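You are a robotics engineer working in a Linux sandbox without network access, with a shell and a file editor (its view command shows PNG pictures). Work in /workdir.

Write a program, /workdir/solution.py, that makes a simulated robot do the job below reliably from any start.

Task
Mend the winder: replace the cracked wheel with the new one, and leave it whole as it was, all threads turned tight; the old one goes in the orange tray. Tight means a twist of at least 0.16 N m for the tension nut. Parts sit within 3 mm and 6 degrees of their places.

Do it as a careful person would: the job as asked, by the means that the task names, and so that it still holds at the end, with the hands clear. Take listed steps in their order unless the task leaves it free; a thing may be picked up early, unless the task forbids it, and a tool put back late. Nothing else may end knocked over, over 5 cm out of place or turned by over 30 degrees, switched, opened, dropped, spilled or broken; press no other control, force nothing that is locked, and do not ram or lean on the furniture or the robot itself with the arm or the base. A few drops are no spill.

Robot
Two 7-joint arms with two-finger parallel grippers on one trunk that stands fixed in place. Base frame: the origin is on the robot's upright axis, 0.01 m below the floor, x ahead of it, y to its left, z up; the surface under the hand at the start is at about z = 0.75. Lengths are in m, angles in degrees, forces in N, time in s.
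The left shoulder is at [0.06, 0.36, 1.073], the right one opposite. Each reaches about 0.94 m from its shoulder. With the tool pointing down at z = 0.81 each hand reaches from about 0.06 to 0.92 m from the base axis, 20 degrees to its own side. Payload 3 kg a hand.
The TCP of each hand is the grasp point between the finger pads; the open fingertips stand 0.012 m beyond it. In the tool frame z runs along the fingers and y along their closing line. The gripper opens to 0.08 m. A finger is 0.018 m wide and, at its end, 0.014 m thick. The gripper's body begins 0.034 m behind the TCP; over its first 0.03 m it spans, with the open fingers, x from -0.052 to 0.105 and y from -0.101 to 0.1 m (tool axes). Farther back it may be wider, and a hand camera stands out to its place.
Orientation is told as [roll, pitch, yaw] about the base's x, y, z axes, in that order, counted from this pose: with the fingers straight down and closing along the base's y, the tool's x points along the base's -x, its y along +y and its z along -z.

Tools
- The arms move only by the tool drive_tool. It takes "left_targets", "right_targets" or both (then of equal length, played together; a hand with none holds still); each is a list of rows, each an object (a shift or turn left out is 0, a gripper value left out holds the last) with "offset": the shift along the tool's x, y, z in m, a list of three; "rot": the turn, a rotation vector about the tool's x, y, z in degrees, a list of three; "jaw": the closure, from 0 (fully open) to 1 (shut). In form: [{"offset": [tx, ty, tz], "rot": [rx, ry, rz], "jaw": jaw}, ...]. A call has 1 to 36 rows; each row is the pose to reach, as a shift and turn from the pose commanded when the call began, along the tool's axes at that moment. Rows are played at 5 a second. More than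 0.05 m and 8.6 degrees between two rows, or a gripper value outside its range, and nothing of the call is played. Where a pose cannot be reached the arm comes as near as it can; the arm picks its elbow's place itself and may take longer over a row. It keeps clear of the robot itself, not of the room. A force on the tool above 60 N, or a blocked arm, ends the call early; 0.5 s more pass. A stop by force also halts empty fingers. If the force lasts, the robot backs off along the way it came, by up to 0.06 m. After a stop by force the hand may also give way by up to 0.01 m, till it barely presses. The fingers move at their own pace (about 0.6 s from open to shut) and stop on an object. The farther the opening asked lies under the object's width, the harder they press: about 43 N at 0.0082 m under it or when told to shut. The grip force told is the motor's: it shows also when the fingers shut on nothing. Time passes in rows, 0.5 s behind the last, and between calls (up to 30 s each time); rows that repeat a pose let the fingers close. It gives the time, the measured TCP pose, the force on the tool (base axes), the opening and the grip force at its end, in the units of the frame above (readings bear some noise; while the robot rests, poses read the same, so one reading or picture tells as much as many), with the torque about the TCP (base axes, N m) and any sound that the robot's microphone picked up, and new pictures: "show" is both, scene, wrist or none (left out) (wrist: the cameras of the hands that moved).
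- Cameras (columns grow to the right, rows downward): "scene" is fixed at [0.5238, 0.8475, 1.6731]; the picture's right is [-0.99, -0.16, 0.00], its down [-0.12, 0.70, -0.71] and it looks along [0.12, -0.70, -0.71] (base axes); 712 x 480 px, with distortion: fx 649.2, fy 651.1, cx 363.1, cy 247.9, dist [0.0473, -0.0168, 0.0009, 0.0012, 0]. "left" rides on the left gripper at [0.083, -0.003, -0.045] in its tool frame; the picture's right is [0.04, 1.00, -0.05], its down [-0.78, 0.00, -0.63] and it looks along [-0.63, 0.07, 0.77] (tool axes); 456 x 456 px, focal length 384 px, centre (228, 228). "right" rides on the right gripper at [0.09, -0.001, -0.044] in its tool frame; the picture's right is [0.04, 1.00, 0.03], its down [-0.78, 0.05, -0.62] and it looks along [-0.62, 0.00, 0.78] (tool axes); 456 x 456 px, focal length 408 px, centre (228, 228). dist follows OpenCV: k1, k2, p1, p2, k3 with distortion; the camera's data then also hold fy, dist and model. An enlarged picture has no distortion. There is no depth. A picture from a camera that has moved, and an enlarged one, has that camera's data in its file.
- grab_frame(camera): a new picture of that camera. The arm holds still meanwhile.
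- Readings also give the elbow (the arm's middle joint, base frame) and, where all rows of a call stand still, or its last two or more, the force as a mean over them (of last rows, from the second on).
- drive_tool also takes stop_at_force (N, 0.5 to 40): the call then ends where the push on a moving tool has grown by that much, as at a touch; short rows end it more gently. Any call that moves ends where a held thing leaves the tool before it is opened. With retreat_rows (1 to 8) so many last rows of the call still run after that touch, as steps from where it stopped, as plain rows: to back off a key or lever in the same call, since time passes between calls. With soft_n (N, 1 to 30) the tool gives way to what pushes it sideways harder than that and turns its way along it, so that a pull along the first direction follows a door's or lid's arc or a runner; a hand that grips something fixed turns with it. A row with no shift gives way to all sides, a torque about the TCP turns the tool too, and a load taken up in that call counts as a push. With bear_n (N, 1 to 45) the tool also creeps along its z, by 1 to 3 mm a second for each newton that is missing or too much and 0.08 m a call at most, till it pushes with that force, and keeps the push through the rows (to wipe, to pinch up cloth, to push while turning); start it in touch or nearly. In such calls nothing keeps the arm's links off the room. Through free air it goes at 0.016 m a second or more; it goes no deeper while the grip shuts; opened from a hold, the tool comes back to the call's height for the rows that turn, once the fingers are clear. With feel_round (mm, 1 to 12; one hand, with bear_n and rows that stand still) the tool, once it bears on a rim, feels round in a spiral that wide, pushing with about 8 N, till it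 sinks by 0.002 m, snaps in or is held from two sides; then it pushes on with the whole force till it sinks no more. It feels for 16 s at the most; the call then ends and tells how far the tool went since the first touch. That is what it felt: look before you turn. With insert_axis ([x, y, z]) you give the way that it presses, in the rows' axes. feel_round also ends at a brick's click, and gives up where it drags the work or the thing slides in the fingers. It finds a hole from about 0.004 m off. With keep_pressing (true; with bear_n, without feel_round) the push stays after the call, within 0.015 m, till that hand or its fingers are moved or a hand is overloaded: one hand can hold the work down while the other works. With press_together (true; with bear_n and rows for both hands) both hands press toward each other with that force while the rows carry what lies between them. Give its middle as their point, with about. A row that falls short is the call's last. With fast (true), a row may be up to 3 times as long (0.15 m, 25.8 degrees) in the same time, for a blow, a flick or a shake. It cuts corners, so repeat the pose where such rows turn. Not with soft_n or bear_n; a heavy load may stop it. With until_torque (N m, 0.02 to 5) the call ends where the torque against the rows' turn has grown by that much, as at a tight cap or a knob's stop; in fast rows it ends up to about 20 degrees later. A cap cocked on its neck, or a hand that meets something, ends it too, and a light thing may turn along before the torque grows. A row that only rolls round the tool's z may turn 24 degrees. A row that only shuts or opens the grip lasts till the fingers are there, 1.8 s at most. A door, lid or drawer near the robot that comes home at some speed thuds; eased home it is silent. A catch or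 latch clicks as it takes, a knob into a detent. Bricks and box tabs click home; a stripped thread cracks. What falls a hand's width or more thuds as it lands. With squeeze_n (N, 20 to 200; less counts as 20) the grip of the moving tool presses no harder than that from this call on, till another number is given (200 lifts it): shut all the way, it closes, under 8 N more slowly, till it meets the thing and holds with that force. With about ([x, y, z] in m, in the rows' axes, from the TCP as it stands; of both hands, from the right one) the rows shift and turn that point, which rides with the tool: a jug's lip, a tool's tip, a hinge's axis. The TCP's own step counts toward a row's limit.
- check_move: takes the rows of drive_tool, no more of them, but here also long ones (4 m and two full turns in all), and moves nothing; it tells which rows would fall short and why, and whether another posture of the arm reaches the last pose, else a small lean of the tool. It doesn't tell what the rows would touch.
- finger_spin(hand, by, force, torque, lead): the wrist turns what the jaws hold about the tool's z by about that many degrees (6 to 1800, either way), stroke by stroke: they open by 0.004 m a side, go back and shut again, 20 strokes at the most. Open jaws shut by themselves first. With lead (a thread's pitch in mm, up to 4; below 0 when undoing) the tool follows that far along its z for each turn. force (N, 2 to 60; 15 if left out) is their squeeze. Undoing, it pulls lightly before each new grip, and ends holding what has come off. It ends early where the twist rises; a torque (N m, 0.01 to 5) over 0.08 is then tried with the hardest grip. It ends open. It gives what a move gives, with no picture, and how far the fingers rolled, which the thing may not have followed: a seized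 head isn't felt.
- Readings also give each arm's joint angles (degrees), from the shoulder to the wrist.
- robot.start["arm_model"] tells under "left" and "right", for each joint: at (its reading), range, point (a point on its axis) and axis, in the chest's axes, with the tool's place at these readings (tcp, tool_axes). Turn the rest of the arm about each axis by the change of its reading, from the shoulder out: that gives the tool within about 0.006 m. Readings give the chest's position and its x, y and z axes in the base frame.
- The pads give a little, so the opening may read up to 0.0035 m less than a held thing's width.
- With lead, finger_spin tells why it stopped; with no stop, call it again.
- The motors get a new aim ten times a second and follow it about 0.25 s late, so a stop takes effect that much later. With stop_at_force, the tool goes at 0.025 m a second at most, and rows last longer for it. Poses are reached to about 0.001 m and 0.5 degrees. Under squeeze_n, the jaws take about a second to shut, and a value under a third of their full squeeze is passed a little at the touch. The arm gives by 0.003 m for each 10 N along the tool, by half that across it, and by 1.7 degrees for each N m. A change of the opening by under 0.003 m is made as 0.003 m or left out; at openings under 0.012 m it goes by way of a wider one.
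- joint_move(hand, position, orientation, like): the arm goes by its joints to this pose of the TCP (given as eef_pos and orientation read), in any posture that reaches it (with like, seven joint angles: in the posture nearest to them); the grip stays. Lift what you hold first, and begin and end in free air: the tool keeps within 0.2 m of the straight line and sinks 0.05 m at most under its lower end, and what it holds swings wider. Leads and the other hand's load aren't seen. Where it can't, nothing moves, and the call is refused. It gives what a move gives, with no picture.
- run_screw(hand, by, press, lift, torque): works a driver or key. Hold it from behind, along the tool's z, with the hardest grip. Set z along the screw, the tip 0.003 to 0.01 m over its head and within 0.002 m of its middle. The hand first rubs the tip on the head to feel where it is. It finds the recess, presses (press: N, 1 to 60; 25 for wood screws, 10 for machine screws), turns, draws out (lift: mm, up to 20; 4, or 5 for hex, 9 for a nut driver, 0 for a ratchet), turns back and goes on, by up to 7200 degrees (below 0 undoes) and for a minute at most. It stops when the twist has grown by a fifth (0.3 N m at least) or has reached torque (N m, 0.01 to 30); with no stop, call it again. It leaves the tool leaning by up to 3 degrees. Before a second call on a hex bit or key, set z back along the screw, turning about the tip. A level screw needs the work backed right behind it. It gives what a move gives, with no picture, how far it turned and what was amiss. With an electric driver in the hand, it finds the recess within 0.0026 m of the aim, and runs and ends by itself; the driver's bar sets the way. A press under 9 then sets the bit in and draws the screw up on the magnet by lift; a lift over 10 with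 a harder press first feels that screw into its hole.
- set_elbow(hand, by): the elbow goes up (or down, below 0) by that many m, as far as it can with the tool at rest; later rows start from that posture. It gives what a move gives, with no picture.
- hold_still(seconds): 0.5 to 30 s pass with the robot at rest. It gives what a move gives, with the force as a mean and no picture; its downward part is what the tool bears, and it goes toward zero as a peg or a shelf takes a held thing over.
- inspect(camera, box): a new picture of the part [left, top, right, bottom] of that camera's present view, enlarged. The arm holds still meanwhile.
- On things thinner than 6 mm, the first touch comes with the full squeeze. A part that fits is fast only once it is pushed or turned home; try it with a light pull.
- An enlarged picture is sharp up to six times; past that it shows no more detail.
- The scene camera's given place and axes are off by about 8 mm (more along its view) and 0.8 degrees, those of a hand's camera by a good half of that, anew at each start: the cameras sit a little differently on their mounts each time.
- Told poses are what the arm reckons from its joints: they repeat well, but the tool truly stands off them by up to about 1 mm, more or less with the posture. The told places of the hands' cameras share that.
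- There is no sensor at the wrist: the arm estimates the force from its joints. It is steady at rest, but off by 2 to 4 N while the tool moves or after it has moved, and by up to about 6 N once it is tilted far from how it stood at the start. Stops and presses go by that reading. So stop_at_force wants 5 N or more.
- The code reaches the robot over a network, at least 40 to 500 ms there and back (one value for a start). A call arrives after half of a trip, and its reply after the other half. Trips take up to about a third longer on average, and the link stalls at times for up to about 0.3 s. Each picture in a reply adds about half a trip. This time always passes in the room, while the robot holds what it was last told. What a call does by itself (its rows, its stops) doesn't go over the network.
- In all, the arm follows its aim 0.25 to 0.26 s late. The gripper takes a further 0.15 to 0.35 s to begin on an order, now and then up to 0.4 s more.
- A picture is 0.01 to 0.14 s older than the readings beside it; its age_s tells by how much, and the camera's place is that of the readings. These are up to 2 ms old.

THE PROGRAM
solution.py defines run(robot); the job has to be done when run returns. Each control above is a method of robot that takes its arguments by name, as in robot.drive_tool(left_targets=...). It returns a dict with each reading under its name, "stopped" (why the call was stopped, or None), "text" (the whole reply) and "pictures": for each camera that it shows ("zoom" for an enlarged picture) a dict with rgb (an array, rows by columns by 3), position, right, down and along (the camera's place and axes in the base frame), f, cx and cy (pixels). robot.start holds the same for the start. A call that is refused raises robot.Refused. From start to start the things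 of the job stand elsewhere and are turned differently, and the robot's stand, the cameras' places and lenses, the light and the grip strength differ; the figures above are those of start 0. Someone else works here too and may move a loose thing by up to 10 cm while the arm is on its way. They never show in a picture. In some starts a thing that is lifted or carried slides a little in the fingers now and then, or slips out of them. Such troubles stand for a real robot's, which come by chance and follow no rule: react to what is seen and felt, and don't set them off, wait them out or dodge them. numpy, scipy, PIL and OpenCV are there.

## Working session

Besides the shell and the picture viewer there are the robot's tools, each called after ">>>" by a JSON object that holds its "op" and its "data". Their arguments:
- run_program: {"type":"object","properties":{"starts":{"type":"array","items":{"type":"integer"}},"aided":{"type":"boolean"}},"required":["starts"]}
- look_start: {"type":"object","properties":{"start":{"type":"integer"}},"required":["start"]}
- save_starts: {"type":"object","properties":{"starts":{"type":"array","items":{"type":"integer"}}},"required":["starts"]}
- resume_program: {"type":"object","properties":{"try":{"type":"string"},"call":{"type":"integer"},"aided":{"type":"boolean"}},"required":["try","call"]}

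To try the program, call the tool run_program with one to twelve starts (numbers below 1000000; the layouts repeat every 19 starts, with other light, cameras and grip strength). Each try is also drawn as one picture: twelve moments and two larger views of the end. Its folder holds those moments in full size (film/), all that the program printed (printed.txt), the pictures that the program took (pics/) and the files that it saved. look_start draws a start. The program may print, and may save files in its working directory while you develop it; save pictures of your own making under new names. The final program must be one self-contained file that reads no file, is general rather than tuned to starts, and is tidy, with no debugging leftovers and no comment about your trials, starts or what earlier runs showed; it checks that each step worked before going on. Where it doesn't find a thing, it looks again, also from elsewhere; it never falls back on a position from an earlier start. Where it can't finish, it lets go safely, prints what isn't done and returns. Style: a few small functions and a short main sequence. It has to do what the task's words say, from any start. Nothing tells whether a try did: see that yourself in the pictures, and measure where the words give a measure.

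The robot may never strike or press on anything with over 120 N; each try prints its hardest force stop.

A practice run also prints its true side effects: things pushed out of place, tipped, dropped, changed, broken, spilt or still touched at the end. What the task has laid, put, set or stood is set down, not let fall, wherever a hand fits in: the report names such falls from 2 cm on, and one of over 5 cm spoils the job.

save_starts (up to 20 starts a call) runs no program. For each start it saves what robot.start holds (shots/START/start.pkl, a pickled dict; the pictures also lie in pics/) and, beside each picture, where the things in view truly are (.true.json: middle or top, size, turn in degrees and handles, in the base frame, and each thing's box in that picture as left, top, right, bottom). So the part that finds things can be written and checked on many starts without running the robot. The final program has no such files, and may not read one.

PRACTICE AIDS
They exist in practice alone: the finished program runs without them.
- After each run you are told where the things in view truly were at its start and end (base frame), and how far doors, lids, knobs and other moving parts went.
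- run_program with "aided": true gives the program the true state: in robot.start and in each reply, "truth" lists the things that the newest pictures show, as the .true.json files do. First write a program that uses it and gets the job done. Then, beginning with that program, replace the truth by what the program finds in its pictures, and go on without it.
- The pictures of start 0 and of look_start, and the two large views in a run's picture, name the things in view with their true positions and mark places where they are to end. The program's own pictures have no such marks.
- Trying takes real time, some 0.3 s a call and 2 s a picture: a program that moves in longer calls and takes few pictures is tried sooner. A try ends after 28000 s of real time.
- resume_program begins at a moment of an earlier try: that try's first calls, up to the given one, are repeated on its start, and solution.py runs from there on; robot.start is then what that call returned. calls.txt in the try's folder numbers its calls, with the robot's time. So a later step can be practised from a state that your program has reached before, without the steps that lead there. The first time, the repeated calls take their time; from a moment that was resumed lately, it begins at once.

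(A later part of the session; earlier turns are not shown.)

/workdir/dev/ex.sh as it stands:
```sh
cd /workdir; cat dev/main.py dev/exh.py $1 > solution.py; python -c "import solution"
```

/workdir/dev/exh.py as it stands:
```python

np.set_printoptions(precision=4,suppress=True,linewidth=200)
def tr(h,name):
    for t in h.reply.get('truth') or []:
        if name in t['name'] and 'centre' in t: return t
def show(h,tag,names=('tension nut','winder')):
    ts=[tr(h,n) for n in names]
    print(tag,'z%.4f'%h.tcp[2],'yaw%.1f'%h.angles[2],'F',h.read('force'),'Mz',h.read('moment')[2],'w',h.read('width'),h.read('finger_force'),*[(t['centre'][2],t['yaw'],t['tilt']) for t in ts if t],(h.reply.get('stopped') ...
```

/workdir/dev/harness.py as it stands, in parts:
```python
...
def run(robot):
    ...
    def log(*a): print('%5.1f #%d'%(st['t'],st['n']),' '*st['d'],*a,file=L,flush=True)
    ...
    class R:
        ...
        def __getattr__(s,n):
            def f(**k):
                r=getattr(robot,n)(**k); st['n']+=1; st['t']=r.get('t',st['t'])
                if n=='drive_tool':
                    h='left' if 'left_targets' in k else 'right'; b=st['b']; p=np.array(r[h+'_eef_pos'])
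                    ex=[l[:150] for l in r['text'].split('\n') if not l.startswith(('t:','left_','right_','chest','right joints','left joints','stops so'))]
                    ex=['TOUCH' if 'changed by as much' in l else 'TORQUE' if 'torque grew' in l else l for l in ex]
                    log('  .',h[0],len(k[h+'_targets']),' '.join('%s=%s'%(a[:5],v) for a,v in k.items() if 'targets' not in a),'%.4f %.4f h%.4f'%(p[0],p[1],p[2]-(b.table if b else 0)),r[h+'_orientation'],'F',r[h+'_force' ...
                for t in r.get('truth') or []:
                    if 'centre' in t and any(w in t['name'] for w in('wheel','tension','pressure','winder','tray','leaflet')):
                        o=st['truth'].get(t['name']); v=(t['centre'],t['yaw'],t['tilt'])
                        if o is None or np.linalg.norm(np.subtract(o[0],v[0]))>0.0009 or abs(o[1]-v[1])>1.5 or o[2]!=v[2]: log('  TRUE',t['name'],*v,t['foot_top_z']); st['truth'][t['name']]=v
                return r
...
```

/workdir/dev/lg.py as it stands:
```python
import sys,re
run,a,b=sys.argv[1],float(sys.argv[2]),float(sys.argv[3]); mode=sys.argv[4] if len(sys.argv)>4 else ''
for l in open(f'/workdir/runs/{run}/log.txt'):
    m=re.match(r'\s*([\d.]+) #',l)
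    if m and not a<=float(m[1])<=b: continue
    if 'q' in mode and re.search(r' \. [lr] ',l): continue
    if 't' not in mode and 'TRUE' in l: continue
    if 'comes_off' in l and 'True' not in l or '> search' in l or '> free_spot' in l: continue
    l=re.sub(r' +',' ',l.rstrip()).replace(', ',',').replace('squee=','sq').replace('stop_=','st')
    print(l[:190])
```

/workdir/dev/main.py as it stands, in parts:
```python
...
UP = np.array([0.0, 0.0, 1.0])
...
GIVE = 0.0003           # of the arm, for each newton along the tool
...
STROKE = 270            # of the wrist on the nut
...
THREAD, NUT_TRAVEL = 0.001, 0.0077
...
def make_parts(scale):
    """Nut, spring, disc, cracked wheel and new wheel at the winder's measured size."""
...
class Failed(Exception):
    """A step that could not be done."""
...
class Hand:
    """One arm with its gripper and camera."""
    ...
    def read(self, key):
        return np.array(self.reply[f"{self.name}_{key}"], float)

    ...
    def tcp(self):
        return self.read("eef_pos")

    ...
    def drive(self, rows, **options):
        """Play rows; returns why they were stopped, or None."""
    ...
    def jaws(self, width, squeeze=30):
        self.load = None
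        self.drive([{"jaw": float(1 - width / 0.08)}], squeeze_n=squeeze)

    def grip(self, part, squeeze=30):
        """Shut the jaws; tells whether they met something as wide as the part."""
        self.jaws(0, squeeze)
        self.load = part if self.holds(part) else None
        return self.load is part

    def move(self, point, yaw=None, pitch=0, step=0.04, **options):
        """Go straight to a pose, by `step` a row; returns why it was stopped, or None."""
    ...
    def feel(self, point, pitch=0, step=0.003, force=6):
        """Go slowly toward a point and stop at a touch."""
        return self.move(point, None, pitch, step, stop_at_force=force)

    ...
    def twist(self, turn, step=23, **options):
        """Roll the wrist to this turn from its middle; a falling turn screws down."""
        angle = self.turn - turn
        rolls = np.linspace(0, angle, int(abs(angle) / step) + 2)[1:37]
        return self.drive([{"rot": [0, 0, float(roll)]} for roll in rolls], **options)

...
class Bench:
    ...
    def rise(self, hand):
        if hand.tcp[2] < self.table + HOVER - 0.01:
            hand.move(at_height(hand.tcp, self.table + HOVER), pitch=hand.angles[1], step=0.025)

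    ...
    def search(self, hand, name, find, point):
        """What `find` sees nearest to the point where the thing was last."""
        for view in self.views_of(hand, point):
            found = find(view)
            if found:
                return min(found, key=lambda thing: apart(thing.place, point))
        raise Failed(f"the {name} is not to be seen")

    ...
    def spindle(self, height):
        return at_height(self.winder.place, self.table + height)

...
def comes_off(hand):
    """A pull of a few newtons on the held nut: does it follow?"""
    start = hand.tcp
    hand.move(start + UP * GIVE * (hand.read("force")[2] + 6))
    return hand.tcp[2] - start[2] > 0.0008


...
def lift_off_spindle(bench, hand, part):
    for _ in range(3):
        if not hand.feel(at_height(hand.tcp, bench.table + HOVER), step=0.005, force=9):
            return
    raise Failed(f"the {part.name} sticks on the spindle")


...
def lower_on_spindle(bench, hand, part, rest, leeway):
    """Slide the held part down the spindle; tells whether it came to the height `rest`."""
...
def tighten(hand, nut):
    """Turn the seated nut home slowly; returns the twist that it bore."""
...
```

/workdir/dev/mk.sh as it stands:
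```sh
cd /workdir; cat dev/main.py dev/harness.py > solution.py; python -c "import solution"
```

```bash
cd /workdir && head -22 runs/016_start5/printed.txt; python dev/lg.py 015_start5 70 90 t | cut -c1-150 | head -14
```

```text
0 z0.8407 yaw45.4 F [-1.4  0.7  0.5] Mz -0.08 w 0.0274 24.9 (0.833, -58.0, 0) (0.784, -79.0, 0) 
grip z0.8407 yaw45.5 F [-1.3  0.8  0.7] Mz -0.08 w 0.0274 41.1 (0.833, -58.0, 0) (0.784, -79.0, 0) 
bear z0.8407 yaw45.5 F [-6.5  6.2 19.8] Mz -0.08 w 0.0274 41.1 (0.833, -58.0, 0) (0.784, -79.0, 0) 
back z0.8407 yaw65.1 F [-7.   7.1 22.2] Mz -0.22 w 0.0274 41.5 (0.833, -39.0, 0) (0.784, -79.0, 0) 
fw z0.8407 yaw57.6 F [-7.8  6.  23.1] Mz 0.08 w 0.0274 41.5 (0.833, -46.0, 0) (0.784, -79.0, 0) 
+ z0.8407 yaw56.9 F [-7.7  5.8 22.9] Mz 0.06 w 0.0274 41.3 (0.833, -47.0, 0) (0.784, -79.0, 0) 
+ z0.8407 yaw55.7 F [-7.1  5.7 22.8] Mz 0.1 w 0.0274 41.1 (0.833, -48.0, 0) (0.784, -79.0, 0) 
+ z0.8407 yaw54.6 F [-6.2  6.2 22.6] Mz 0.1 w 0.0274 41.3 (0.833, -49.0, 0) (0.784, -79.0, 0) 
+ z0.8407 yaw53.9 F [-6.3  6.2 22.3] Mz 0.08 w 0.0274 41.6 (0.833, -50.0, 0) (0.784, -79.0, 0) 
+ z0.8407 yaw52.6 F [-6.4  7.  23. ] Mz 0.14 w 0.0274 41.4 (0.833, -51.0, 0) (0.784, -79.0, 0) 
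+ z0.8407 yaw51.9 F [-6.6  7.  22.6] Mz 0.12 w 0.0274 41.4 (0.833, -52.0, 0) (0.784, -79.0, 0) 
+ z0.8407 yaw50.7 F [-7.4  6.2 22.2] Mz 0.13 w 0.0274 41.7 (0.833, -53.0, 0) (0.784, -79.0, 0) 
+ z0.8407 yaw49.6 F [-7.8  6.7 21.9] Mz 0.06 w 0.0274 41.5 (0.833, -54.0, 0) (0.784, -79.0, 0) 
+ z0.8407 yaw48.5 F [-8.   6.  22.6] Mz 0.12 w 0.0274 41.0 (0.833, -55.0, 0) (0.784, -79.0, 0) 
+ z0.8407 yaw47.8 F [-6.8  6.  20.1] Mz 0.1 w 0.0274 42.3 (0.833, -56.0, 0) (0.784, -79.0, 0) 
+ z0.8407 yaw46.6 F [-6.9  5.6 19.1] Mz 0.16 w 0.0274 40.8 (0.833, -57.0, 0) (0.784, -79.0, 0) 
+ z0.8406 yaw45.5 F [-8.   6.4 19.5] Mz 0.17 w 0.0274 41.6 (0.833, -58.0, 0) (0.784, -79.0, 0) 
+ z0.8406 yaw45.4 F [-7.4  5.3 18.3] Mz 0.43 w 0.0274 41.0 (0.833, -58.0, 0) (0.784, -79.0, 0) 
+ z0.8405 yaw44.4 F [-8.8  6.  19.3] Mz 0.63 w 0.0274 41.1 (0.833, -58.0, 0) (0.784, -79.0, 0) 
+ z0.8405 yaw43.7 F [-8.   4.8 18. ] Mz 0.73 w 0.0274 42.1 (0.833, -58.0, 0) (0.784, -79.0, 0) 
+ z0.8404 yaw42.6 F [-7.8  4.9 18.5] Mz 0.69 w 0.0274 42.3 (0.833, -58.0, 0) (0.784, -79.0, 0) 
+ z0.8403 yaw42.0 F [-8.1  4.2 18.6] Mz 0.67 w 0.0275 42.3 (0.833, -58.0, 0) (0.784, -79.0, 0) 
 72.3 #47 . l 24 0.3913 0.0063 h0.2047 [0.0,-0.3,5.1] F [-1.1,0.5,-0.1] Mz -0.01 w 0.0202 0.1
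 72.3 #48 < search ([0.4214 0.0091 0.7795] 5.393 [0.0924 0.195 ])
 72.3 #48 > nearest_sighting ( ) tray <lambda>
 72.3 #48 < nearest_sighting ([0.5803 0.1287 0.7373] 68.2 [0.1197 0.0893])
 72.3 #48 > nearest_sighting ( ) new wheel <lambda>
 72.3 #48 < nearest_sighting ([ 0.6483 -0.093 0.7466] 0.01945 0.9694 light 1)
 72.3 #48 < explore None
 72.3 #48 > bring nut park
 72.3 #48 > take_off nut
 75.0 #49 . l 2 0.3915 0.0063 h0.2046 [0.1,0.2,5.5] F [-1.0,0.6,-0.5] Mz -0.03 w 0.0202 0.0
 75.0 #50 < search ([0.4213 0.0092 0.7795] 5.386 [0.0923 0.1949])
 76.3 #51 . l 1 sq30 0.3915 0.0063 h0.2046 [0.1,0.2,5.5] F [-1.1,0.6,-0.5] Mz -0.03 w 0.043 0.1
 77.6 #52 . l 3 0.4213 0.0094 h0.1454 [0.1,0.2,5.5] F [-1.6,1.1,0.4] Mz -0.08 w 0.043 0.1
 80.0 #53 . l 9 st6 0.4213 0.0089 h0.1066 [0.1,-0.2,5.5] F [-1.9,0.6,0.8] Mz -0.02 w 0.043 0.0
```

```bash
cd /workdir && cat > dev/e1.py <<'E'
def run(robot):
    h=Hand(robot,'left'); nut=make_parts(1.025)[0]
    p=h.tcp
    h.jaws(0.04); h.twist(-135); h.move(p)
    def sweep(sign,n=27):
        out=[]
        for i in range(n):
            v=[]
            for k in range(3):
                h.drive([{'rot':[0,0,sign*10/3]}]); v.append(h.read('moment')[2])
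            out.append(np.mean(v))
        return np.array(out)
    a=sweep(-1); b=sweep(1)[::-1]
    h.grip(nut,200); h.drive([{}]*3,bear_n=10); show(h,'bear')
    c=sweep(-1); show(h,'out'); d=sweep(1)[::-1]; show(h,'in')
    np.set_printoptions(precision=2)
    print(a,b,c,d,(b-a)/2,(d-c)/2,sep='\n')
E
sh dev/ex.sh dev/e1.py
```

```text
(no output)
```

>>> {"op": "resume_program", "data": {"try": "015_start5", "call": 266, "aided": true}}

```text
start 5: the program ran to its end; ended at 875 s after 329 calls; force stops 0; side effects: winder nut is still touched; picture: runs/017_start5/film.png
truly, at the start (base frame, m): bobbin winder middle [0.421, 0.009, 0.784], turned -80.0 degrees; new wheel middle [0.646, -0.092, 0.74], turned 167.0 degrees; pressure disc middle [0.421, 0.009, 0.803], turned -80.0 degrees; tension spring middle [0.421, 0.009, 0.816], turned -80.0 degrees; tension nut middle [0.421, 0.009, 0.833], turned -80.0 degrees; cracked wheel middle [0.421, 0.009, 0.792], turned -80.0 degrees; orange tray top [0.574, 0.131, 0.737], turned -112.0 degrees; orange tray middle [0.574, 0.131, 0.745], turned -112.0 degrees; cone holder middle [0.662, -0.369, 0.751], turned -110.0 degrees; binding nut middle [0.419, 0.398, 0.756], turned -67.0 degrees; binding strip middle [0.533, 0.446, 0.753], turned -67.0 degrees; leaflet middle [0.842, 0.148, 0.863], turned -70.0 degrees; card rest middle [0.463, 0.464, 0.741], turned -67.0 degrees
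truly, at the end (base frame, m): bobbin winder middle [0.422, 0.011, 0.784], turned -79.0 degrees; new wheel middle [0.422, 0.011, 0.792], turned -150.0 degrees; pressure disc middle [0.422, 0.012, 0.803], turned -73.0 degrees; tension spring middle [0.422, 0.011, 0.816], turned -65.0 degrees; tension nut middle [0.422, 0.011, 0.833], turned -58.0 degrees; cracked wheel middle [0.579, 0.13, 0.743], turned -109.0 degrees; orange tray top [0.574, 0.131, 0.737], turned -112.0 degrees; orange tray middle [0.574, 0.131, 0.745], turned -112.0 degrees; leaflet middle [0.842, 0.148, 0.863], turned -70.0 degrees
bear z0.8406 yaw-224.2 F [-3.3  2.5 11.8] Mz 0.01 w 0.0274 42.0 (0.833, -58.0, 0) (0.784, -79.0, 0) 
out z0.8413 yaw45.4 F [-7.8  3.2 11.5] Mz -0.12 w 0.0274 42.0 (0.834, -149.0, 0) (0.784, -79.0, 0) 
in z0.8406 yaw-223.9 F [-2.7  1.3 12.4] Mz 0.14 w 0.0274 41.7 (0.833, -58.0, 0) (0.784, -79.0, 0) 
[-0.05 -0.03 -0.07 -0.05  0.05 -0.08 -0.04  0.03 -0.06 -0.13 -0.04 -0.04 -0.07 -0.01  0.    0.   -0.01 -0.03 -0.04 -0.04  0.01 -0.04 -0.04 -0.08 -0.04 -0.08 -0.05]
[-0.05 -0.04 -0.09 -0.1  -0.12 -0.05 -0.08 -0.03 -0.09 -0.05 -0.06 -0.12 -0.06 -0.06  0.01 -0.01 -0.02 -0.09 -0.09 -0.04  0.   -0.09 -0.04 -0.04 -0.03 -0.03 -0.09]
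[-0.13 -0.13 -0.06 -0.11 -0.02 -0.12 -0.06 -0.03 -0.08 -0.08  0.01 -0.08 -0.05 -0.13 -0.06 -0.07 -0.07 -0.1  -0.11 -0.01 -0.06 -0.07 -0.03 -0.1  -0.08 -0.05 -0.06]
[ 0.09  0.1  -0.04 -0.01 -0.01  0.01 -0.06  0.   -0.03 -0.01 -0.05 -0.04 -0.06 -0.07 -0.02 -0.12 -0.13 -0.02 -0.03  0.   -0.04 -0.01 -0.09 -0.08 -0.07 -0.07 -0.05]
[-0.   -0.01 -0.01 -0.02 -0.08  0.01 -0.02 -0.03 -0.02  0.04 -0.01 -0.04  0.01 -0.02  0.   -0.01 -0.01 -0.03 -0.02 -0.   -0.   -0.02  0.    0.02  0.    0.03 -0.02]
[ 0.11  0.12  0.01  0.05  0.01  0.07 -0.    0.02  0.02  0.04 -0.03  0.02 -0.    0.03  0.02 -0.03 -0.03  0.04  0.04  0.01  0.01  0.03 -0.03  0.01  0.   -0.01  0.01]
```

```bash
cd /workdir && cat > dev/e1.py <<'E'
def run(robot):
    h=Hand(robot,'left'); nut=make_parts(1.025)[0]
    p=h.tcp; show(h,'0')
    print(comes_off(h)); show(h,'pull')
    h.feel(p+UP*0.01); show(h,'up')
    h.feel(p-UP*0.004); show(h,'down')
    h.twist(h.turn-60,step=8,bear_n=6); show(h,'fw60')
    print(comes_off(h)); show(h,'pull')
    h.jaws(0.038); h.drive([{}]); h.move(p); h.grip(nut); show(h,'regrip')
    h.drive([{}]*3,bear_n=4); show(h,'bear')
    for i in range(5):
        h.twist(h.turn+20,step=5); show(h,'bk20')
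    print(comes_off(h)); show(h,'pull')
    h.feel(p+UP*0.01); show(h,'up')
    h.feel(p-UP*0.004); show(h,'down')
    h.jaws(0.038); h.drive([{}]); h.move(p); h.grip(nut); show(h,'regrip')
    for i in range(2):
        h.twist(h.turn+5,step=5); show(h,'bk5')
    print(comes_off(h)); show(h,'pull')
    for i in range(2):
        h.twist(h.turn+5,step=5); show(h,'bk5')
E
sh dev/ex.sh dev/e1.py
```

```text
(no output)
```

>>> {"op": "resume_program", "data": {"try": "015_start5", "call": 219, "aided": true}}

```text
start 5: the program ran to its end; ended at 466 s after 27 calls; force stops 0; side effects: winder nut is still touched; picture: runs/018_start5/film.png
truly, at the start (base frame, m): bobbin winder middle [0.421, 0.009, 0.784], turned -80.0 degrees; new wheel middle [0.646, -0.092, 0.74], turned 167.0 degrees; pressure disc middle [0.421, 0.009, 0.803], turned -80.0 degrees; tension spring middle [0.421, 0.009, 0.816], turned -80.0 degrees; tension nut middle [0.421, 0.009, 0.833], turned -80.0 degrees; cracked wheel middle [0.421, 0.009, 0.792], turned -80.0 degrees; orange tray top [0.574, 0.131, 0.737], turned -112.0 degrees; orange tray middle [0.574, 0.131, 0.745], turned -112.0 degrees; cone holder middle [0.662, -0.369, 0.751], turned -110.0 degrees; binding nut middle [0.419, 0.398, 0.756], turned -67.0 degrees; binding strip middle [0.533, 0.446, 0.753], turned -67.0 degrees; leaflet middle [0.842, 0.148, 0.863], turned -70.0 degrees; card rest middle [0.463, 0.464, 0.741], turned -67.0 degrees
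truly, at the end (base frame, m): bobbin winder middle [0.421, 0.01, 0.784], turned -80.0 degrees; new wheel middle [0.42, 0.01, 0.792], turned -151.0 degrees; pressure disc middle [0.42, 0.01, 0.803], turned -74.0 degrees; tension spring middle [0.42, 0.01, 0.816], turned -66.0 degrees; tension nut middle [0.421, 0.01, 0.843], turned -107.0 degrees; cracked wheel middle [0.579, 0.13, 0.743], turned -109.0 degrees; orange tray top [0.574, 0.131, 0.737], turned -112.0 degrees; orange tray middle [0.574, 0.131, 0.745], turned -112.0 degrees; leaflet middle [0.842, 0.148, 0.863], turned -70.0 degrees
0 z0.8471 yaw5.5 F [-2.9  0.1  1.8] Mz 0.03 w 0.0274 25.2 (0.84, -159.0, 0) (0.784, -80.0, 0) stopped in row 13 (left hand): the force
True
pull z0.8491 yaw5.5 F [-1.9  0.8  1.1] Mz 0.02 w 0.0274 25.0 (0.843, -159.0, 0) (0.784, -80.0, 0) 
up z0.8575 yaw5.5 F [-1.5  1.6  0.1] Mz -0.16 w 0.0274 24.8 (0.851, -159.0, 0) (0.784, -80.0, 0) 
down z0.8469 yaw5.4 F [-0.3  1.6  2.6] Mz 0.04 w 0.0275 25.7 (0.84, -159.0, 0) (0.784, -80.0, 0) stopped in row 5 (left hand): the force 
fw60 z0.8468 yaw-54.5 F [-2.9  5.5  7.6] Mz 0.0 w 0.0275 25.3 (0.84, 141.0, 0) (0.784, -80.0, 0) 
False
pull z0.8469 yaw-54.5 F [-0.5  3.6 -4.1] Mz -0.02 w 0.0275 24.8 (0.84, 141.0, 0) (0.784, -80.0, 0) 
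regrip z0.8490 yaw-54.4 F [ 1.7  0.9 -0.3] Mz -0.11 w 0.0274 24.5 (0.84, 141.0, 0) (0.784, -80.0, 0) 
bear z0.8490 yaw-54.4 F [-0.1  5.5  5.7] Mz -0.12 w 0.0274 25.2 (0.84, 141.0, 0) (0.784, -80.0, 0) 
bk20 z0.8491 yaw-34.7 F [1.  2.6 5.8] Mz 0.01 w 0.0274 25.3 (0.84, 160.0, 0) (0.784, -80.0, 0) 
bk20 z0.8491 yaw-14.5 F [0.2 4.4 7.8] Mz 0.01 w 0.0274 26.0 (0.84, -180.0, 0) (0.784, -80.0, 0) 
bk20 z0.8491 yaw5.6 F [-0.6  3.8  5.9] Mz -0.09 w 0.0274 25.3 (0.84, -159.0, 0) (0.784, -80.0, 0) 
bk20 z0.8492 yaw25.3 F [0.4 5.3 6.5] Mz 0.01 w 0.0274 25.1 (0.84, -140.0, 0) (0.784, -80.0, 0) 
bk20 z0.8492 yaw45.2 F [0.3 2.3 5.4] Mz 0.01 w 0.0274 25.0 (0.84, -120.0, 1) (0.784, -80.0, 0) 
True
pull z0.8500 yaw45.3 F [1.  3.  0.4] Mz -0.04 w 0.0274 25.2 (0.841, -120.0, 1) (0.784, -80.0, 0) 
up z0.8581 yaw45.3 F [-1.3  0.6  0.8] Mz -0.03 w 0.0274 24.3 (0.849, -120.0, 1) (0.784, -80.0, 0) 
down z0.8491 yaw45.3 F [-1.3  2.   2.3] Mz -0.12 w 0.0274 25.0 (0.84, -120.0, 0) (0.784, -80.0, 0) stopped in row 5 (left hand): the force 
regrip z0.8470 yaw45.2 F [-1.8  1.3  1. ] Mz -0.15 w 0.0274 25.5 (0.84, -120.0, 0) (0.784, -80.0, 0) 
bk5 z0.8470 yaw49.4 F [-1.2  1.5  2.3] Mz -0.7 w 0.0275 25.6 (0.84, -117.0, 0) (0.784, -80.0, 0) 
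bk5 z0.8469 yaw54.8 F [-1.5  3.   1. ] Mz -0.5 w 0.0278 27.1 (0.84, -117.0, 0) (0.784, -80.0, 0) 
True
pull z0.8493 yaw55.5 F [-0.9  0.1  0.6] Mz -0.01 w 0.0278 26.9 (0.843, -116.0, 0) (0.784, -80.0, 0) 
bk5 z0.8496 yaw60.3 F [-1.   1.3  0.1] Mz -0.14 w 0.0278 27.0 (0.843, -112.0, 0) (0.784, -80.0, 0) 
bk5 z0.8490 yaw65.4 F [-1.5  0.4  0.6] Mz 0.03 w 0.0278 26.5 (0.843, -107.0, 0) (0.784, -80.0, 0)
```

```bash
cd /workdir && head -12 runs/018_start5/printed.txt
```

```text
0 z0.8471 yaw5.5 F [-2.9  0.1  1.8] Mz 0.03 w 0.0274 25.2 (0.84, -159.0, 0) (0.784, -80.0, 0) stopped in row 13 (left hand): the force
True
pull z0.8491 yaw5.5 F [-1.9  0.8  1.1] Mz 0.02 w 0.0274 25.0 (0.843, -159.0, 0) (0.784, -80.0, 0) 
up z0.8575 yaw5.5 F [-1.5  1.6  0.1] Mz -0.16 w 0.0274 24.8 (0.851, -159.0, 0) (0.784, -80.0, 0) 
down z0.8469 yaw5.4 F [-0.3  1.6  2.6] Mz 0.04 w 0.0275 25.7 (0.84, -159.0, 0) (0.784, -80.0, 0) stopped in row 5 (left hand): the force 
fw60 z0.8468 yaw-54.5 F [-2.9  5.5  7.6] Mz 0.0 w 0.0275 25.3 (0.84, 141.0, 0) (0.784, -80.0, 0) 
False
pull z0.8469 yaw-54.5 F [-0.5  3.6 -4.1] Mz -0.02 w 0.0275 24.8 (0.84, 141.0, 0) (0.784, -80.0, 0) 
regrip z0.8490 yaw-54.4 F [ 1.7  0.9 -0.3] Mz -0.11 w 0.0274 24.5 (0.84, 141.0, 0) (0.784, -80.0, 0) 
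bear z0.8490 yaw-54.4 F [-0.1  5.5  5.7] Mz -0.12 w 0.0274 25.2 (0.84, 141.0, 0) (0.784, -80.0, 0) 
bk20 z0.8491 yaw-34.7 F [1.  2.6 5.8] Mz 0.01 w 0.0274 25.3 (0.84, 160.0, 0) (0.784, -80.0, 0) 
bk20 z0.8491 yaw-14.5 F [0.2 4.4 7.8] Mz 0.01 w 0.0274 26.0 (0.84, -180.0, 0) (0.784, -80.0, 0) 
```

```bash
cd /workdir && cat > dev/ed.py <<'E'
class Ed:
    def __init__(s): s.s=open('/workdir/dev/main.py').read()
    def sub(s,a,b,new):
        i=s.s.index(a); j=s.s.index(b,i) if b else len(s.s); s.s=s.s[:i]+new+s.s[j:]
    def rep(s,a,new):
        assert s.s.count(a)==1,(s.s.count(a),a); s.s=s.s.replace(a,new)
    def save(s): open('/workdir/dev/main.py','w').write(s.s)
E
python - <<'E'
import sys; sys.path.insert(0,'/workdir/dev')
from ed import Ed
e=Ed()
e.sub('def comes_off','def lift_off_spindle','''def comes_off(hand):
    """A pull on the held nut that is too light to lift the winder: does the nut follow?"""
    start = hand.tcp[2]
    for _ in range(3):
        hand.move(hand.tcp + UP * GIVE * (hand.read("force")[2] + 5.5))
        if hand.tcp[2] > start + 0.001:
            return True
        if hand.read("force")[2] < -3:
            break
    return False


def regrip(bench, hand, nut, height, turn):
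    """Let go of the nut, wind the wrist to `turn` and grip again; returns the unloaded torque."""
    hand.jaws(2 * nut.radius + 0.01)
    hand.twist(turn)
    idle = hand.read("moment")[2]
    hand.move(bench.spindle(height + nut.hold))
    idle += hand.read("moment")[2]
    if not hand.grip(nut):
        raise Slipped
    return idle / 2


def unscrew(bench, hand, nut):
    """Turn the gripped nut off stroke by stroke. The first turn presses the winder down,
    which would otherwise turn along."""
    hand.grip(nut, squeeze=200)
    hand.press()
    hand.twist(hand.turn + 40, step=4)
    for stroke in range(24):
        height = nut.seat + min(stroke * THREAD * STROKE / 360, NUT_TRAVEL)
        regrip(bench, hand, nut, height, -STROKE / 2)
        hand.twist(STROKE / 2)
        if comes_off(hand):
            return
    raise Failed("the nut does not come off")


''')
e.rep('''    if part is bench.parts[0]:
        unscrew''','''    if part is bench.parts[0] and not comes_off(hand):
        unscrew''')
e.rep('''    def look(self):''','''    def press(self):
        """Bear down on what is held; the push lasts until the hand moves or opens."""
        self.drive([{}] * 3, bear_n=PRESS)

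    def look(self):''')
e.rep('''TIGHT = 0.24  ''','''PRESS = 13              # N on the nut, which keeps the winder from turning along
TIGHT = 0.28  ''')
e.sub('def tighten','# ---------------------------------------------------------------- the job','''def tighten(hand, nut, idle):
    """Turn the nut on by small steps, reading the torque at rest; tells whether it came tight."""
    hand.grip(nut, squeeze=200)
    hand.press()
    torques = [0, 0, 0]
    for _ in range(40):
        hand.twist(hand.turn - 2)
        torques.append(hand.read("moment")[2] - idle)
        if np.mean(torques[-4:]) > TIGHT:
            return True
    return False


def screw_on(bench, hand, nut):
    """Start the nut on its thread, run it down until it binds, and tighten it."""
    height, idle = nut.seat + NUT_TRAVEL * bench.scale, []
    if not lower_on_spindle(bench, hand, nut, height, 0.0015):
        return False
    for stroke in range(24):
        bound = hand.twist(-STROKE / 2, step=8, bear_n=PRESS, until_torque=TIGHT)
        height = max(height - THREAD * (STROKE / 2 - hand.turn) / 360, nut.seat)
        if stroke == 1 and comes_off(hand):
            lift_off_spindle(bench, hand, nut)
            return False
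        nut.place = None
        idle.append(regrip(bench, hand, nut, height, STROKE / 2))
        if bound and tighten(hand, nut, np.mean(idle)):
            hand.jaws(2 * nut.radius + 0.01)
            bench.rise(hand)
            return height < nut.seat + 0.002
    raise Failed("the nut does not come tight")


''')
e.save()
E
sh dev/mk.sh
cat > dev/sm.py <<'E'
"""one line per run: end state, events"""
import sys,glob,re,os,numpy as np
for d in sorted(glob.glob(f'/workdir/runs/{sys.argv[1]}_start*'),key=lambda d:(d.split('/')[-1][:3],int(d.split('start')[1]))):
    L=open(d+'/log.txt').read().split('\n')
    wy=[float(l.split('] ')[1].split()[0]) for l in L if 'TRUE bobbin' in l]
    ev=[]
    for i,l in enumerate(L):
        t=l.split('#')[0].strip()
        m=re.search(r'! (\w+) (\w+)',l)
        if m and '! ' not in L[i-1]: ev.append(f'{t}:{m[2]}@{m[1]}')
        m=re.search(r'< (fit|screw_on|set_down|lay_in_tray|tighten|take_off|triangulate) (False|None)',l)
        if m: ev.append(f'{t}:{m[1]}X')
        if 'feel_=' in l: ev.append(f'{t}:spiral')
        if '> stand_up' in l: ev.append(f'{t}:stand_up')
    tq=[]
    for i,l in enumerate(L):
        if '< tighten True' in l: tq=[re.search(r'Mz (\S+)',x)[1] for x in L[:i] if ' Mz ' in x][-4:]
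    print(d.split('/')[-1],[l for l in L if 'END' in l][0].split('table')[0].strip(),'picks',sum('> pick_up' in l for l in L),'dyaw',wy and (wy[-1]-wy[0]+180)%360-180,'tq',*tq,'|',*ev[:12],open(d+'/printed.txt').read().strip()[:150] if os.path.exists(d+'/printed.txt') else '')
E
```

```text
(no output)
```

>>> {"op": "run_program", "data": {"starts": [0,1,2,3,6,7,8,9], "aided": true}}

```text
start 0: the program ran to its end; ended at 845 s after 435 calls; force stops 0; side effects: none; picture: runs/019_start0/film.png
truly, at the start (base frame, m): bobbin winder middle [0.659, -0.044, 0.796], turned -59.0 degrees; new wheel middle [0.712, -0.176, 0.756], turned -62.0 degrees; pressure disc middle [0.659, -0.044, 0.813], turned -59.0 degrees; tension spring middle [0.659, -0.044, 0.825], turned -59.0 degrees; tension nut middle [0.659, -0.044, 0.841], turned -59.0 degrees; cracked wheel middle [0.659, -0.044, 0.803], turned -59.0 degrees; orange tray top [0.67, 0.192, 0.754], turned -114.0 degrees; orange tray middle [0.67, 0.192, 0.762], turned -114.0 degrees; binding nut middle [0.699, 0.396, 0.774], turned -104.0 degrees; binding strip middle [0.81, 0.369, 0.771], turned -104.0 degrees; card rest middle [0.77, 0.427, 0.758], turned -104.0 degrees; cream cotton swatch middle [0.722, 0.488, 0.768], turned -104.0 degrees
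truly, at the end (base frame, m): bobbin winder middle [0.66, -0.036, 0.796], turned -82.0 degrees; new wheel middle [0.66, -0.035, 0.803], turned -134.0 degrees; pressure disc middle [0.66, -0.035, 0.813], turned -81.0 degrees; tension spring middle [0.659, -0.034, 0.825], turned -88.0 degrees; tension nut middle [0.66, -0.036, 0.841], turned -173.0 degrees; cracked wheel middle [0.673, 0.192, 0.76], turned -47.0 degrees; orange tray top [0.67, 0.192, 0.754], turned -114.0 degrees; cone holder middle [0.64, -0.536, 0.766], turned -71.0 degrees

start 1: the program ran to its end; ended at 994 s after 652 calls; force stops 0; side effects: none; picture: runs/019_start1/film.png
truly, at the start (base frame, m): bobbin winder middle [0.738, -0.065, 0.792], turned -111.0 degrees; new wheel middle [0.505, 0.0, 0.75], turned -137.0 degrees; pressure disc middle [0.738, -0.065, 0.809], turned -111.0 degrees; tension spring middle [0.738, -0.065, 0.822], turned -111.0 degrees; tension nut middle [0.738, -0.065, 0.838], turned -111.0 degrees; cracked wheel middle [0.738, -0.065, 0.799], turned -111.0 degrees; orange tray top [0.59, 0.22, 0.748], turned -87.0 degrees; orange tray middle [0.59, 0.22, 0.757], turned -87.0 degrees; binding strip middle [0.613, 0.384, 0.765], turned -122.0 degrees; purple lining swatch middle [0.693, 0.439, 0.763], turned -122.0 degrees; card rest middle [0.589, 0.452, 0.752], turned -122.0 degrees
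truly, at the end (base frame, m): bobbin winder middle [0.743, -0.059, 0.792], turned -116.0 degrees; cracked wheel middle [0.594, 0.219, 0.754], turned -68.0 degrees; orange tray top [0.591, 0.22, 0.748], turned -87.0 degrees; card rest middle [0.589, 0.452, 0.752], turned -122.0 degrees; binding strip middle [0.613, 0.384, 0.765], turned -122.0 degrees

start 2: the program ran to its end; ended at 6036 s after 2954 calls; force stops 0; side effects: none; picture: runs/019_start2/film.png
truly, at the start (base frame, m): bobbin winder middle [0.763, 0.165, 0.801], turned -86.0 degrees; new wheel middle [0.812, -0.033, 0.754], turned -18.0 degrees; pressure disc middle [0.763, 0.165, 0.819], turned -86.0 degrees; tension spring middle [0.763, 0.165, 0.833], turned -86.0 degrees; tension nut middle [0.763, 0.165, 0.851], turned -86.0 degrees; cracked wheel middle [0.763, 0.165, 0.808], turned -86.0 degrees; orange tray top [0.687, 0.377, 0.751], turned -96.0 degrees; binding nut middle [0.613, 0.566, 0.771], turned -88.0 degrees; orange tray middle [0.687, 0.377, 0.76], turned -96.0 degrees
truly, at the end (base frame, m): bobbin winder middle [0.794, 0.181, 0.801], turned -97.0 degrees; new wheel middle [0.794, 0.181, 0.808], turned 101.0 degrees; pressure disc middle [0.794, 0.181, 0.819], turned -94.0 degrees; tension spring middle [0.796, 0.179, 0.833], turned -100.0 degrees; tension nut middle [0.794, 0.181, 0.851], turned 3.0 degrees; cracked wheel middle [0.691, 0.377, 0.758], turned -84.0 degrees; orange tray top [0.688, 0.377, 0.751], turned -96.0 degrees
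Stopped: the tension nut could not be brought to its place. Not done: screw the nut tight.

start 3: the program ran to its end; ended at 699 s after 455 calls; force stops 1, the hardest at 60 N; side effects: none; picture: runs/019_start3/film.png
truly, at the start (base frame, m): bobbin winder middle [0.667, -0.032, 0.8], turned -96.0 degrees; new wheel middle [0.602, -0.227, 0.754], turned 111.0 degrees; pressure disc middle [0.667, -0.032, 0.818], turned -96.0 degrees; tension spring middle [0.667, -0.032, 0.832], turned -96.0 degrees; tension nut middle [0.667, -0.032, 0.85], turned -96.0 degrees; cracked wheel middle [0.667, -0.032, 0.807], turned -96.0 degrees; orange tray top [0.654, 0.175, 0.751], turned -96.0 degrees; orange tray middle [0.654, 0.175, 0.76], turned -96.0 degrees; binding nut middle [0.623, 0.404, 0.77], turned -113.0 degrees; binding strip middle [0.729, 0.36, 0.766], turned -113.0 degrees; card rest middle [0.697, 0.42, 0.755], turned -113.0 degrees; cream cotton swatch middle [0.657, 0.483, 0.764], turned -113.0 degrees; purple lining swatch middle [0.794, 0.426, 0.764], turned -113.0 degrees
truly, at the end (base frame, m): bobbin winder middle [0.667, -0.031, 0.8], turned -96.0 degrees; new wheel middle [0.667, -0.031, 0.807], turned 57.0 degrees; pressure disc middle [0.667, -0.031, 0.818], turned -90.0 degrees; tension spring middle [0.666, -0.03, 0.832], turned -96.0 degrees; tension nut middle [0.667, -0.031, 0.85], turned 145.0 degrees; cracked wheel middle [0.658, 0.172, 0.758], turned -104.0 degrees; orange tray top [0.655, 0.174, 0.751], turned -96.0 degrees; binding nut middle [0.623, 0.404, 0.77], turned -113.0 degrees; cream cotton swatch middle [0.657, 0.483, 0.764], turned -113.0 degrees

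start 6: the program ran to its end; ended at 854 s after 573 calls; force stops 0; side effects: none; picture: runs/019_start6/film.png
truly, at the start (base frame, m): bobbin winder middle [0.754, 0.055, 0.796], turned -82.0 degrees; new wheel middle [0.608, 0.122, 0.753], turned 69.0 degrees; pressure disc middle [0.754, 0.055, 0.814], turned -82.0 degrees; tension spring middle [0.754, 0.055, 0.827], turned -82.0 degrees; tension nut middle [0.754, 0.055, 0.844], turned -82.0 degrees; cracked wheel middle [0.754, 0.055, 0.804], turned -82.0 degrees; orange tray top [0.623, 0.251, 0.75], turned -88.0 degrees; binding nut middle [0.526, 0.465, 0.77], turned -104.0 degrees; orange tray middle [0.623, 0.251, 0.76], turned -88.0 degrees; binding strip middle [0.635, 0.438, 0.766], turned -104.0 degrees; card rest middle [0.595, 0.492, 0.754], turned -104.0 degrees; cream cotton swatch middle [0.547, 0.548, 0.764], turned -104.0 degrees; purple lining swatch middle [0.688, 0.513, 0.764], turned -104.0 degrees
truly, at the end (base frame, m): bobbin winder middle [0.755, 0.058, 0.796], turned -84.0 degrees; new wheel middle [0.755, 0.058, 0.804], turned 87.0 degrees; pressure disc middle [0.754, 0.059, 0.814], turned -128.0 degrees; tension spring middle [0.756, 0.059, 0.827], turned -119.0 degrees; tension nut middle [0.755, 0.058, 0.844], turned 113.0 degrees; cracked wheel middle [0.63, 0.25, 0.757], turned -82.0 degrees; orange tray top [0.623, 0.251, 0.75], turned -88.0 degrees; card rest middle [0.595, 0.492, 0.754], turned -104.0 degrees; binding strip middle [0.635, 0.438, 0.766], turned -104.0 degrees

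start 7: the program ran to its end; ended at 773 s after 479 calls; force stops 0; side effects: none; picture: runs/019_start7/film.png
truly, at the start (base frame, m): bobbin winder middle [0.646, 0.209, 0.792], turned -30.0 degrees; new wheel middle [0.716, 0.065, 0.748], turned -106.0 degrees; pressure disc middle [0.646, 0.209, 0.809], turned -30.0 degrees; tension spring middle [0.646, 0.209, 0.822], turned -30.0 degrees; tension nut middle [0.646, 0.209, 0.839], turned -30.0 degrees; cracked wheel middle [0.646, 0.209, 0.799], turned -30.0 degrees; orange tray top [0.565, 0.382, 0.745], turned -63.0 degrees; binding strip middle [0.55, 0.543, 0.761], turned -99.0 degrees; orange tray middle [0.565, 0.382, 0.754], turned -63.0 degrees; card rest middle [0.506, 0.596, 0.749], turned -99.0 degrees; purple lining swatch middle [0.598, 0.629, 0.758], turned -99.0 degrees; cream cotton swatch middle [0.452, 0.651, 0.758], turned -99.0 degrees
truly, at the end (base frame, m): bobbin winder middle [0.644, 0.21, 0.792], turned -30.0 degrees; new wheel middle [0.644, 0.209, 0.799], turned -25.0 degrees; pressure disc middle [0.644, 0.21, 0.809], turned -30.0 degrees; tension spring middle [0.643, 0.21, 0.822], turned -35.0 degrees; tension nut middle [0.644, 0.21, 0.839], turned 155.0 degrees; cracked wheel middle [0.569, 0.381, 0.752], turned -53.0 degrees; orange tray top [0.565, 0.382, 0.745], turned -63.0 degrees; binding nut middle [0.437, 0.56, 0.764], turned -99.0 degrees; binding strip middle [0.55, 0.543, 0.761], turned -99.0 degrees; cream cotton swatch middle [0.452, 0.651, 0.758], turned -99.0 degrees; card rest middle [0.506, 0.596, 0.749], turned -99.0 degrees; orange tray middle [0.565, 0.382, 0.754], turned -63.0 degrees; purple lining swatch middle [0.598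, 0.629, 0.758], turned -99.0 degrees

start 8: the program ran to its end; ended at 6727 s after 2934 calls; force stops 0; side effects: none; picture: runs/019_start8/film.png
truly, at the start (base frame, m): bobbin winder middle [0.658, -0.181, 0.791], turned -79.0 degrees; new wheel middle [0.829, -0.185, 0.745], turned -161.0 degrees; pressure disc middle [0.658, -0.181, 0.81], turned -79.0 degrees; tension spring middle [0.658, -0.181, 0.823], turned -79.0 degrees; tension nut middle [0.658, -0.181, 0.841], turned -79.0 degrees; cracked wheel middle [0.658, -0.181, 0.799], turned -79.0 degrees; orange tray top [0.682, 0.057, 0.742], turned -100.0 degrees; binding nut middle [0.71, 0.235, 0.763], turned -124.0 degrees; orange tray middle [0.682, 0.057, 0.75], turned -100.0 degrees; binding strip middle [0.808, 0.168, 0.76], turned -124.0 degrees; card rest middle [0.79, 0.238, 0.747], turned -124.0 degrees; cream cotton swatch middle [0.764, 0.313, 0.757], turned -124.0 degrees; purple lining swatch middle [0.891, 0.226, 0.757], turned -124.0 degrees; swatch book back middle [0.807, 0.469, 0.761], turned -91.0 degrees
truly, at the end (base frame, m): bobbin winder middle [0.659, -0.168, 0.791], turned -79.0 degrees; new wheel middle [0.66, -0.169, 0.799], turned 75.0 degrees; pressure disc middle [0.66, -0.168, 0.81], turned 107.0 degrees; tension spring middle [0.662, -0.169, 0.823], turned -78.0 degrees; tension nut middle [0.659, -0.168, 0.841], turned -89.0 degrees; cracked wheel middle [0.685, 0.06, 0.749], turned -81.0 degrees; orange tray top [0.683, 0.058, 0.742], turned -100.0 degrees
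Stopped: the tension nut could not be brought to its place. Not done: screw the nut tight.

start 9: the program ran to its end; ended at 671 s after 329 calls; force stops 0; side effects: none; picture: runs/019_start9/film.png
truly, at the start (base frame, m): bobbin winder middle [0.603, 0.007, 0.787], turned -91.0 degrees; new wheel middle [0.634, -0.146, 0.744], turned -168.0 degrees; pressure disc middle [0.603, 0.007, 0.805], turned -91.0 degrees; tension nut middle [0.603, 0.007, 0.834], turned -91.0 degrees; cracked wheel middle [0.603, 0.007, 0.794], turned -91.0 degrees; orange tray top [0.639, 0.209, 0.742], turned -74.0 degrees; cone holder middle [0.7, -0.514, 0.755], turned -101.0 degrees; orange tray middle [0.639, 0.209, 0.75], turned -74.0 degrees; binding nut middle [0.604, 0.432, 0.762], turned -107.0 degrees; cone holder middle [0.827, -0.531, 0.755], turned -101.0 degrees; cone pad middle [0.698, -0.587, 0.742], turned -92.0 degrees; binding strip middle [0.713, 0.398, 0.759], turned -107.0 degrees; card rest middle [0.676, 0.454, 0.746], turned -107.0 degrees; cream cotton swatch middle [0.63, 0.514, 0.756], turned -107.0 degrees; cone pad middle [0.788, -0.59, 0.742], turned -92.0 degrees; leaflet middle [0.879, 0.054, 0.875], turned -93.0 degrees
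truly, at the end (base frame, m): bobbin winder middle [0.603, 0.008, 0.787], turned -92.0 degrees; new wheel middle [0.603, 0.007, 0.794], turned 90.0 degrees; pressure disc middle [0.603, 0.008, 0.805], turned -86.0 degrees; tension nut middle [0.603, 0.008, 0.834], turned -162.0 degrees; cracked wheel middle [0.643, 0.208, 0.748], turned -57.0 degrees; orange tray top [0.64, 0.209, 0.742], turned -74.0 degrees; binding nut middle [0.604, 0.432, 0.762], turned -107.0 degrees; cream cotton swatch middle [0.63, 0.514, 0.756], turned -107.0 degrees
```

```bash
cd /workdir; python dev/sm.py 019
```

```text
019_start0 845.2 #435  END cpu 10 picks 11 dyaw -23.0 tq 0.28 0.39 0.37 0.68 | 432.2:spiral 469.9:spiral 641.2:tightenX 717.8:tightenX 
019_start1 993.7 #652  END cpu 10 picks 7 dyaw -5.0 tq 0.12 0.16 0.65 0.67 | 411.0:spiral 575.2:tightenX 636.4:tightenX 718.2:tightenX 767.5:tightenX 818.6:tightenX 870.9:tightenX 965.1:tightenX 
019_start2 6035.9 #2954  END cpu 18 picks 9 dyaw -11.0 tq -0.11 0.22 0.5 0.47 | 402.0:Slipped@pick_up 567.5:screw_onX 828.9:screw_onX 1089.1:screw_onX 1344.5:screw_onX 1612.8:screw_onX 1870.1:screw_onX 2121.8:screw_onX 2380.7:screw_onX 2649.7:screw_onX 2918.4:screw_onX 3188.2:screw_onX Stopped: the tension nut could not be brought to its place. Not done: screw the nut tight.
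019_start3 699.4 #455  END cpu 9 picks 8 dyaw 0.0 tq -0.05 0.02 0.05 0.47 | 380.7:spiral 486.8:tightenX 590.1:tightenX 649.2:tightenX 
019_start6 854.3 #573  END cpu 9 picks 5 dyaw -2.0 tq 0.15 0.16 0.36 0.74 | 481.6:tightenX 549.4:tightenX 596.3:tightenX 643.6:tightenX 725.3:tightenX 776.8:tightenX 
019_start7 772.7 #479  END cpu 8 picks 5 dyaw 0.0 tq 0.01 0.08 0.77 0.67 | 477.4:tightenX 541.7:tightenX 605.4:tightenX 683.4:tightenX 
019_start8 6727.2 #2934  END cpu 19 picks 9 dyaw 0.0 tq -0.35 -0.09 0.09 0.38 | 439.5:spiral 522.9:spiral 662.4:screw_onX 926.7:screw_onX 1186.5:screw_onX 1315.0:spiral 1451.2:screw_onX 1708.7:screw_onX 1971.8:screw_onX 2231.3:screw_onX 2493.9:screw_onX 2754.2:screw_onX Stopped: the tension nut could not be brought to its place. Not done: screw the nut tight.
019_start9 670.8 #329  END cpu 9 picks 6 dyaw -1.0 tq 0.15 0.12 0.33 0.64 | 392.1:spiral 425.4:spiral 496.9:spiral 
```

```bash
cd /workdir && python - <<'E'
s=open('dev/harness.py').read()
s=s.replace("st['t']=r.get('t',st['t'])\n","st['t']=r.get('t',st['t'])\n                if st['t']>1300+robot.start.get('t',0): raise RuntimeError('dev time limit')\n")
open('dev/harness.py','w').write(s)
E
python dev/lg.py 019_start2 395 570 t | grep "bear_=13 until\|st6\|TRUE tension nut\|Slip\|left the" | cut -c1-130 | awk '/TRUE/{if(p)print; p=0; next}{p=1;print}' | head -30; echo; grep "TRUE bobbin" runs/019_start0/log.txt | awk '{print $1,$6,$7,$9}' | tr '\n' ';' | cut -c1-1200; echo; grep -n "stopped\|60" runs/019_start3/log.txt | grep "stopped" | cut -c1-300
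```

```text
398.0 #234 . l 14 st6 0.6465 0.1626 h0.0140 [0.0,0.2,-3.8] F [-2.5,1.6,1.3] Mz -0.06 w 0.042 0.0
400.5 #235 TRUE tension nut [0.645,0.162,0.755] -126.0 0 [0.747,0.763]
402.0 #236 . l 7 0.6459 0.1626 h0.0978 [0.0,0.0,-3.8] F [1.0,1.9,2.0] Mz -0.04 w 0.0141 0.0 stopped in row 4 (left hand): the held
402.0 #236 TRUE tension nut [0.654,0.157,0.755] -143.0 0 [0.747,0.763]
402.0 #236 ! pick_up Slipped()
414.7 #248 . l 14 st6 0.6547 0.1569 h0.0137 [0.4,-0.2,-3.9] F [0.5,2.0,1.5] Mz -0.02 w 0.0411 0.1
419.1 #250 TRUE tension nut [0.654,0.158,0.887] -142.0 0 [0.878,0.895]
425.0 #254 . l 12 st6 0.7637 0.1666 h0.1154 [0.0,-0.1,1.4] F [-0.8,1.4,2.5] Mz -0.04 w 0.0283 30.1 TOUCH
425.0 #254 TRUE tension nut [0.763,0.166,0.857] -136.0 0 [0.849,0.865]
433.0 #255 . l 25 bear_=13 until=0.28 0.7638 0.1666 h0.1150 [-0.1,0.3,164.8] F [-6.1,3.3,12.3] Mz -0.02 w 0.0283 29.6
433.0 #255 TRUE tension nut [0.765,0.166,0.856] 28.0 0 [0.848,0.864]
449.3 #260 . l 34 bear_=13 until=0.28 0.7637 0.1670 h0.1155 [0.0,0.1,164.8] F [-5.6,2.2,11.8] Mz -0.02 w 0.0283 30.8
449.3 #260 TRUE tension nut [0.765,0.167,0.856] 120.0 0 [0.848,0.864]
467.3 #268 . l 34 bear_=13 until=0.28 0.7662 0.1659 h0.1147 [0.2,0.4,164.8] F [2.1,2.8,14.0] Mz 0.08 w 0.0283 30.6
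467.3 #268 TRUE tension nut [0.765,0.166,0.855] -150.0 0 [0.847,0.863]
485.2 #273 . l 34 bear_=13 until=0.28 0.7638 0.1664 h0.1142 [0.2,0.4,164.7] F [-3.3,2.7,12.4] Mz -0.02 w 0.0283 31.1
485.2 #273 TRUE tension nut [0.764,0.166,0.854] -60.0 0 [0.846,0.862]
502.8 #278 . l 34 bear_=13 until=0.28 0.7635 0.1662 h0.1135 [0.0,0.2,164.7] F [-4.6,3.0,12.7] Mz -0.1 w 0.0283 26.0
502.8 #278 TRUE tension nut [0.763,0.166,0.853] 30.0 0 [0.845,0.861]
520.7 #283 . l 34 bear_=13 until=0.28 0.7642 0.1661 h0.1124 [-0.2,0.3,164.7] F [-5.2,2.9,14.4] Mz 0.04 w 0.0283 25.7
520.7 #283 TRUE tension nut [0.764,0.166,0.852] 120.0 0 [0.844,0.86]
540.7 #288 . l 34 bear_=13 until=0.28 0.7642 0.1668 h0.1114 [0.2,0.3,164.6] F [-3.8,3.2,15.2] Mz 0.0 w 0.0283 31.1
540.7 #288 TRUE tension nut [0.765,0.166,0.852] -150.0 0 [0.844,0.86]
553.0 #293 . l 34 bear_=13 until=0.28 0.7644 0.1673 h0.1121 [0.2,0.1,-86.4] F [-1.1,1.5,1.6] Mz -0.17 w 0.0282 30.3 TORQUE
553.0 #293 TRUE tension nut [0.764,0.167,0.851] 49.0 0 [0.843,0.859]

2.5 [0.659, -0.044, -59.0;94.3 [0.659, -0.042, -59.0;95.6 [0.659, -0.043, -59.0;97.2 [0.659, -0.043, -59.0;98.6 [0.66, -0.042, -58.0;109.1 [0.659, -0.042, -58.0;112.4 [0.658, -0.042, -58.0;113.7 [0.658, -0.043, -58.0;125.9 [0.659, -0.042, -57.0;127.2 [0.658, -0.042, -57.0;128.5 [0.659, -0.042, -57.0;140.3 [0.658, -0.042, -57.0;141.6 [0.658, -0.043, -57.0;143.4 [0.658, -0.042, -57.0;156.2 [0.658, -0.042, -56.0;158.1 [0.658, -0.042, -56.0;168.4 [0.66, -0.043, -55.0;169.7 [0.659, -0.043, -55.0;182.0 [0.658, -0.043, -55.0;184.7 [0.658, -0.043, -55.0;186.8 [0.658, -0.043, -55.0;197.2 [0.657, -0.042, -55.0;198.5 [0.657, -0.044, -55.0;199.8 [0.657, -0.043, -55.0;202.1 [0.658, -0.043, -55.0;209.1 [0.659, -0.043, -55.0;212.6 [0.659, -0.042, -55.0;277.8 [0.658, -0.042, -55.0;304.3 [0.658, -0.041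, -55.0;308.8 [0.657, -0.041, -55.0;432.2 [0.657, -0.04, -55.0;469.9 [0.657, -0.039, -55.0;567.2 [0.657, -0.038, -55.0;573.3 [0.661, -0.036, -55.0;576.6 [0.661, -0.034, -54.0;585.5 [0.659, -0.04, -56.0;594.3 [0.657, -0.036, -56.0;598.5 [0.658, -0.036, -56.0;658.1 [0.658, -0.037, -56.0;670.5 [0.658, -0.036, -56.0;723.5 [0.658, -0.037, -57.0;732.4 [0.657, -0.036, -57.0;742.9 [0.657, -0.037, -57.0;749.7 

268:269.4 #151       . r 17 stop_=6 0.5481 -0.0463 h0.0197 [0.1, 0.2, -12.3] F [-1.7, 0.2, 1.9] Mz -0.19 w 0.0388 24.7 stopped in row 14 (right hand): the force on the tool passed its limit at 60 N (the readings are from after the stop); the commanded pose is now the m
387:380.7 #222       . r 3 bear_=5 feel_=5 0.6653 -0.0314 h0.0815 [0.1, -0.2, -11.3] F [0.1, 0.3, 2.5] Mz -0.1 w 0.0321 26.4 the right tool went since the first touch: [-0.0008, -0.0005, -0.0366] stopped in row 3 (right hand): it sank and bears again, or is held from two sides; the commanded pose is
```

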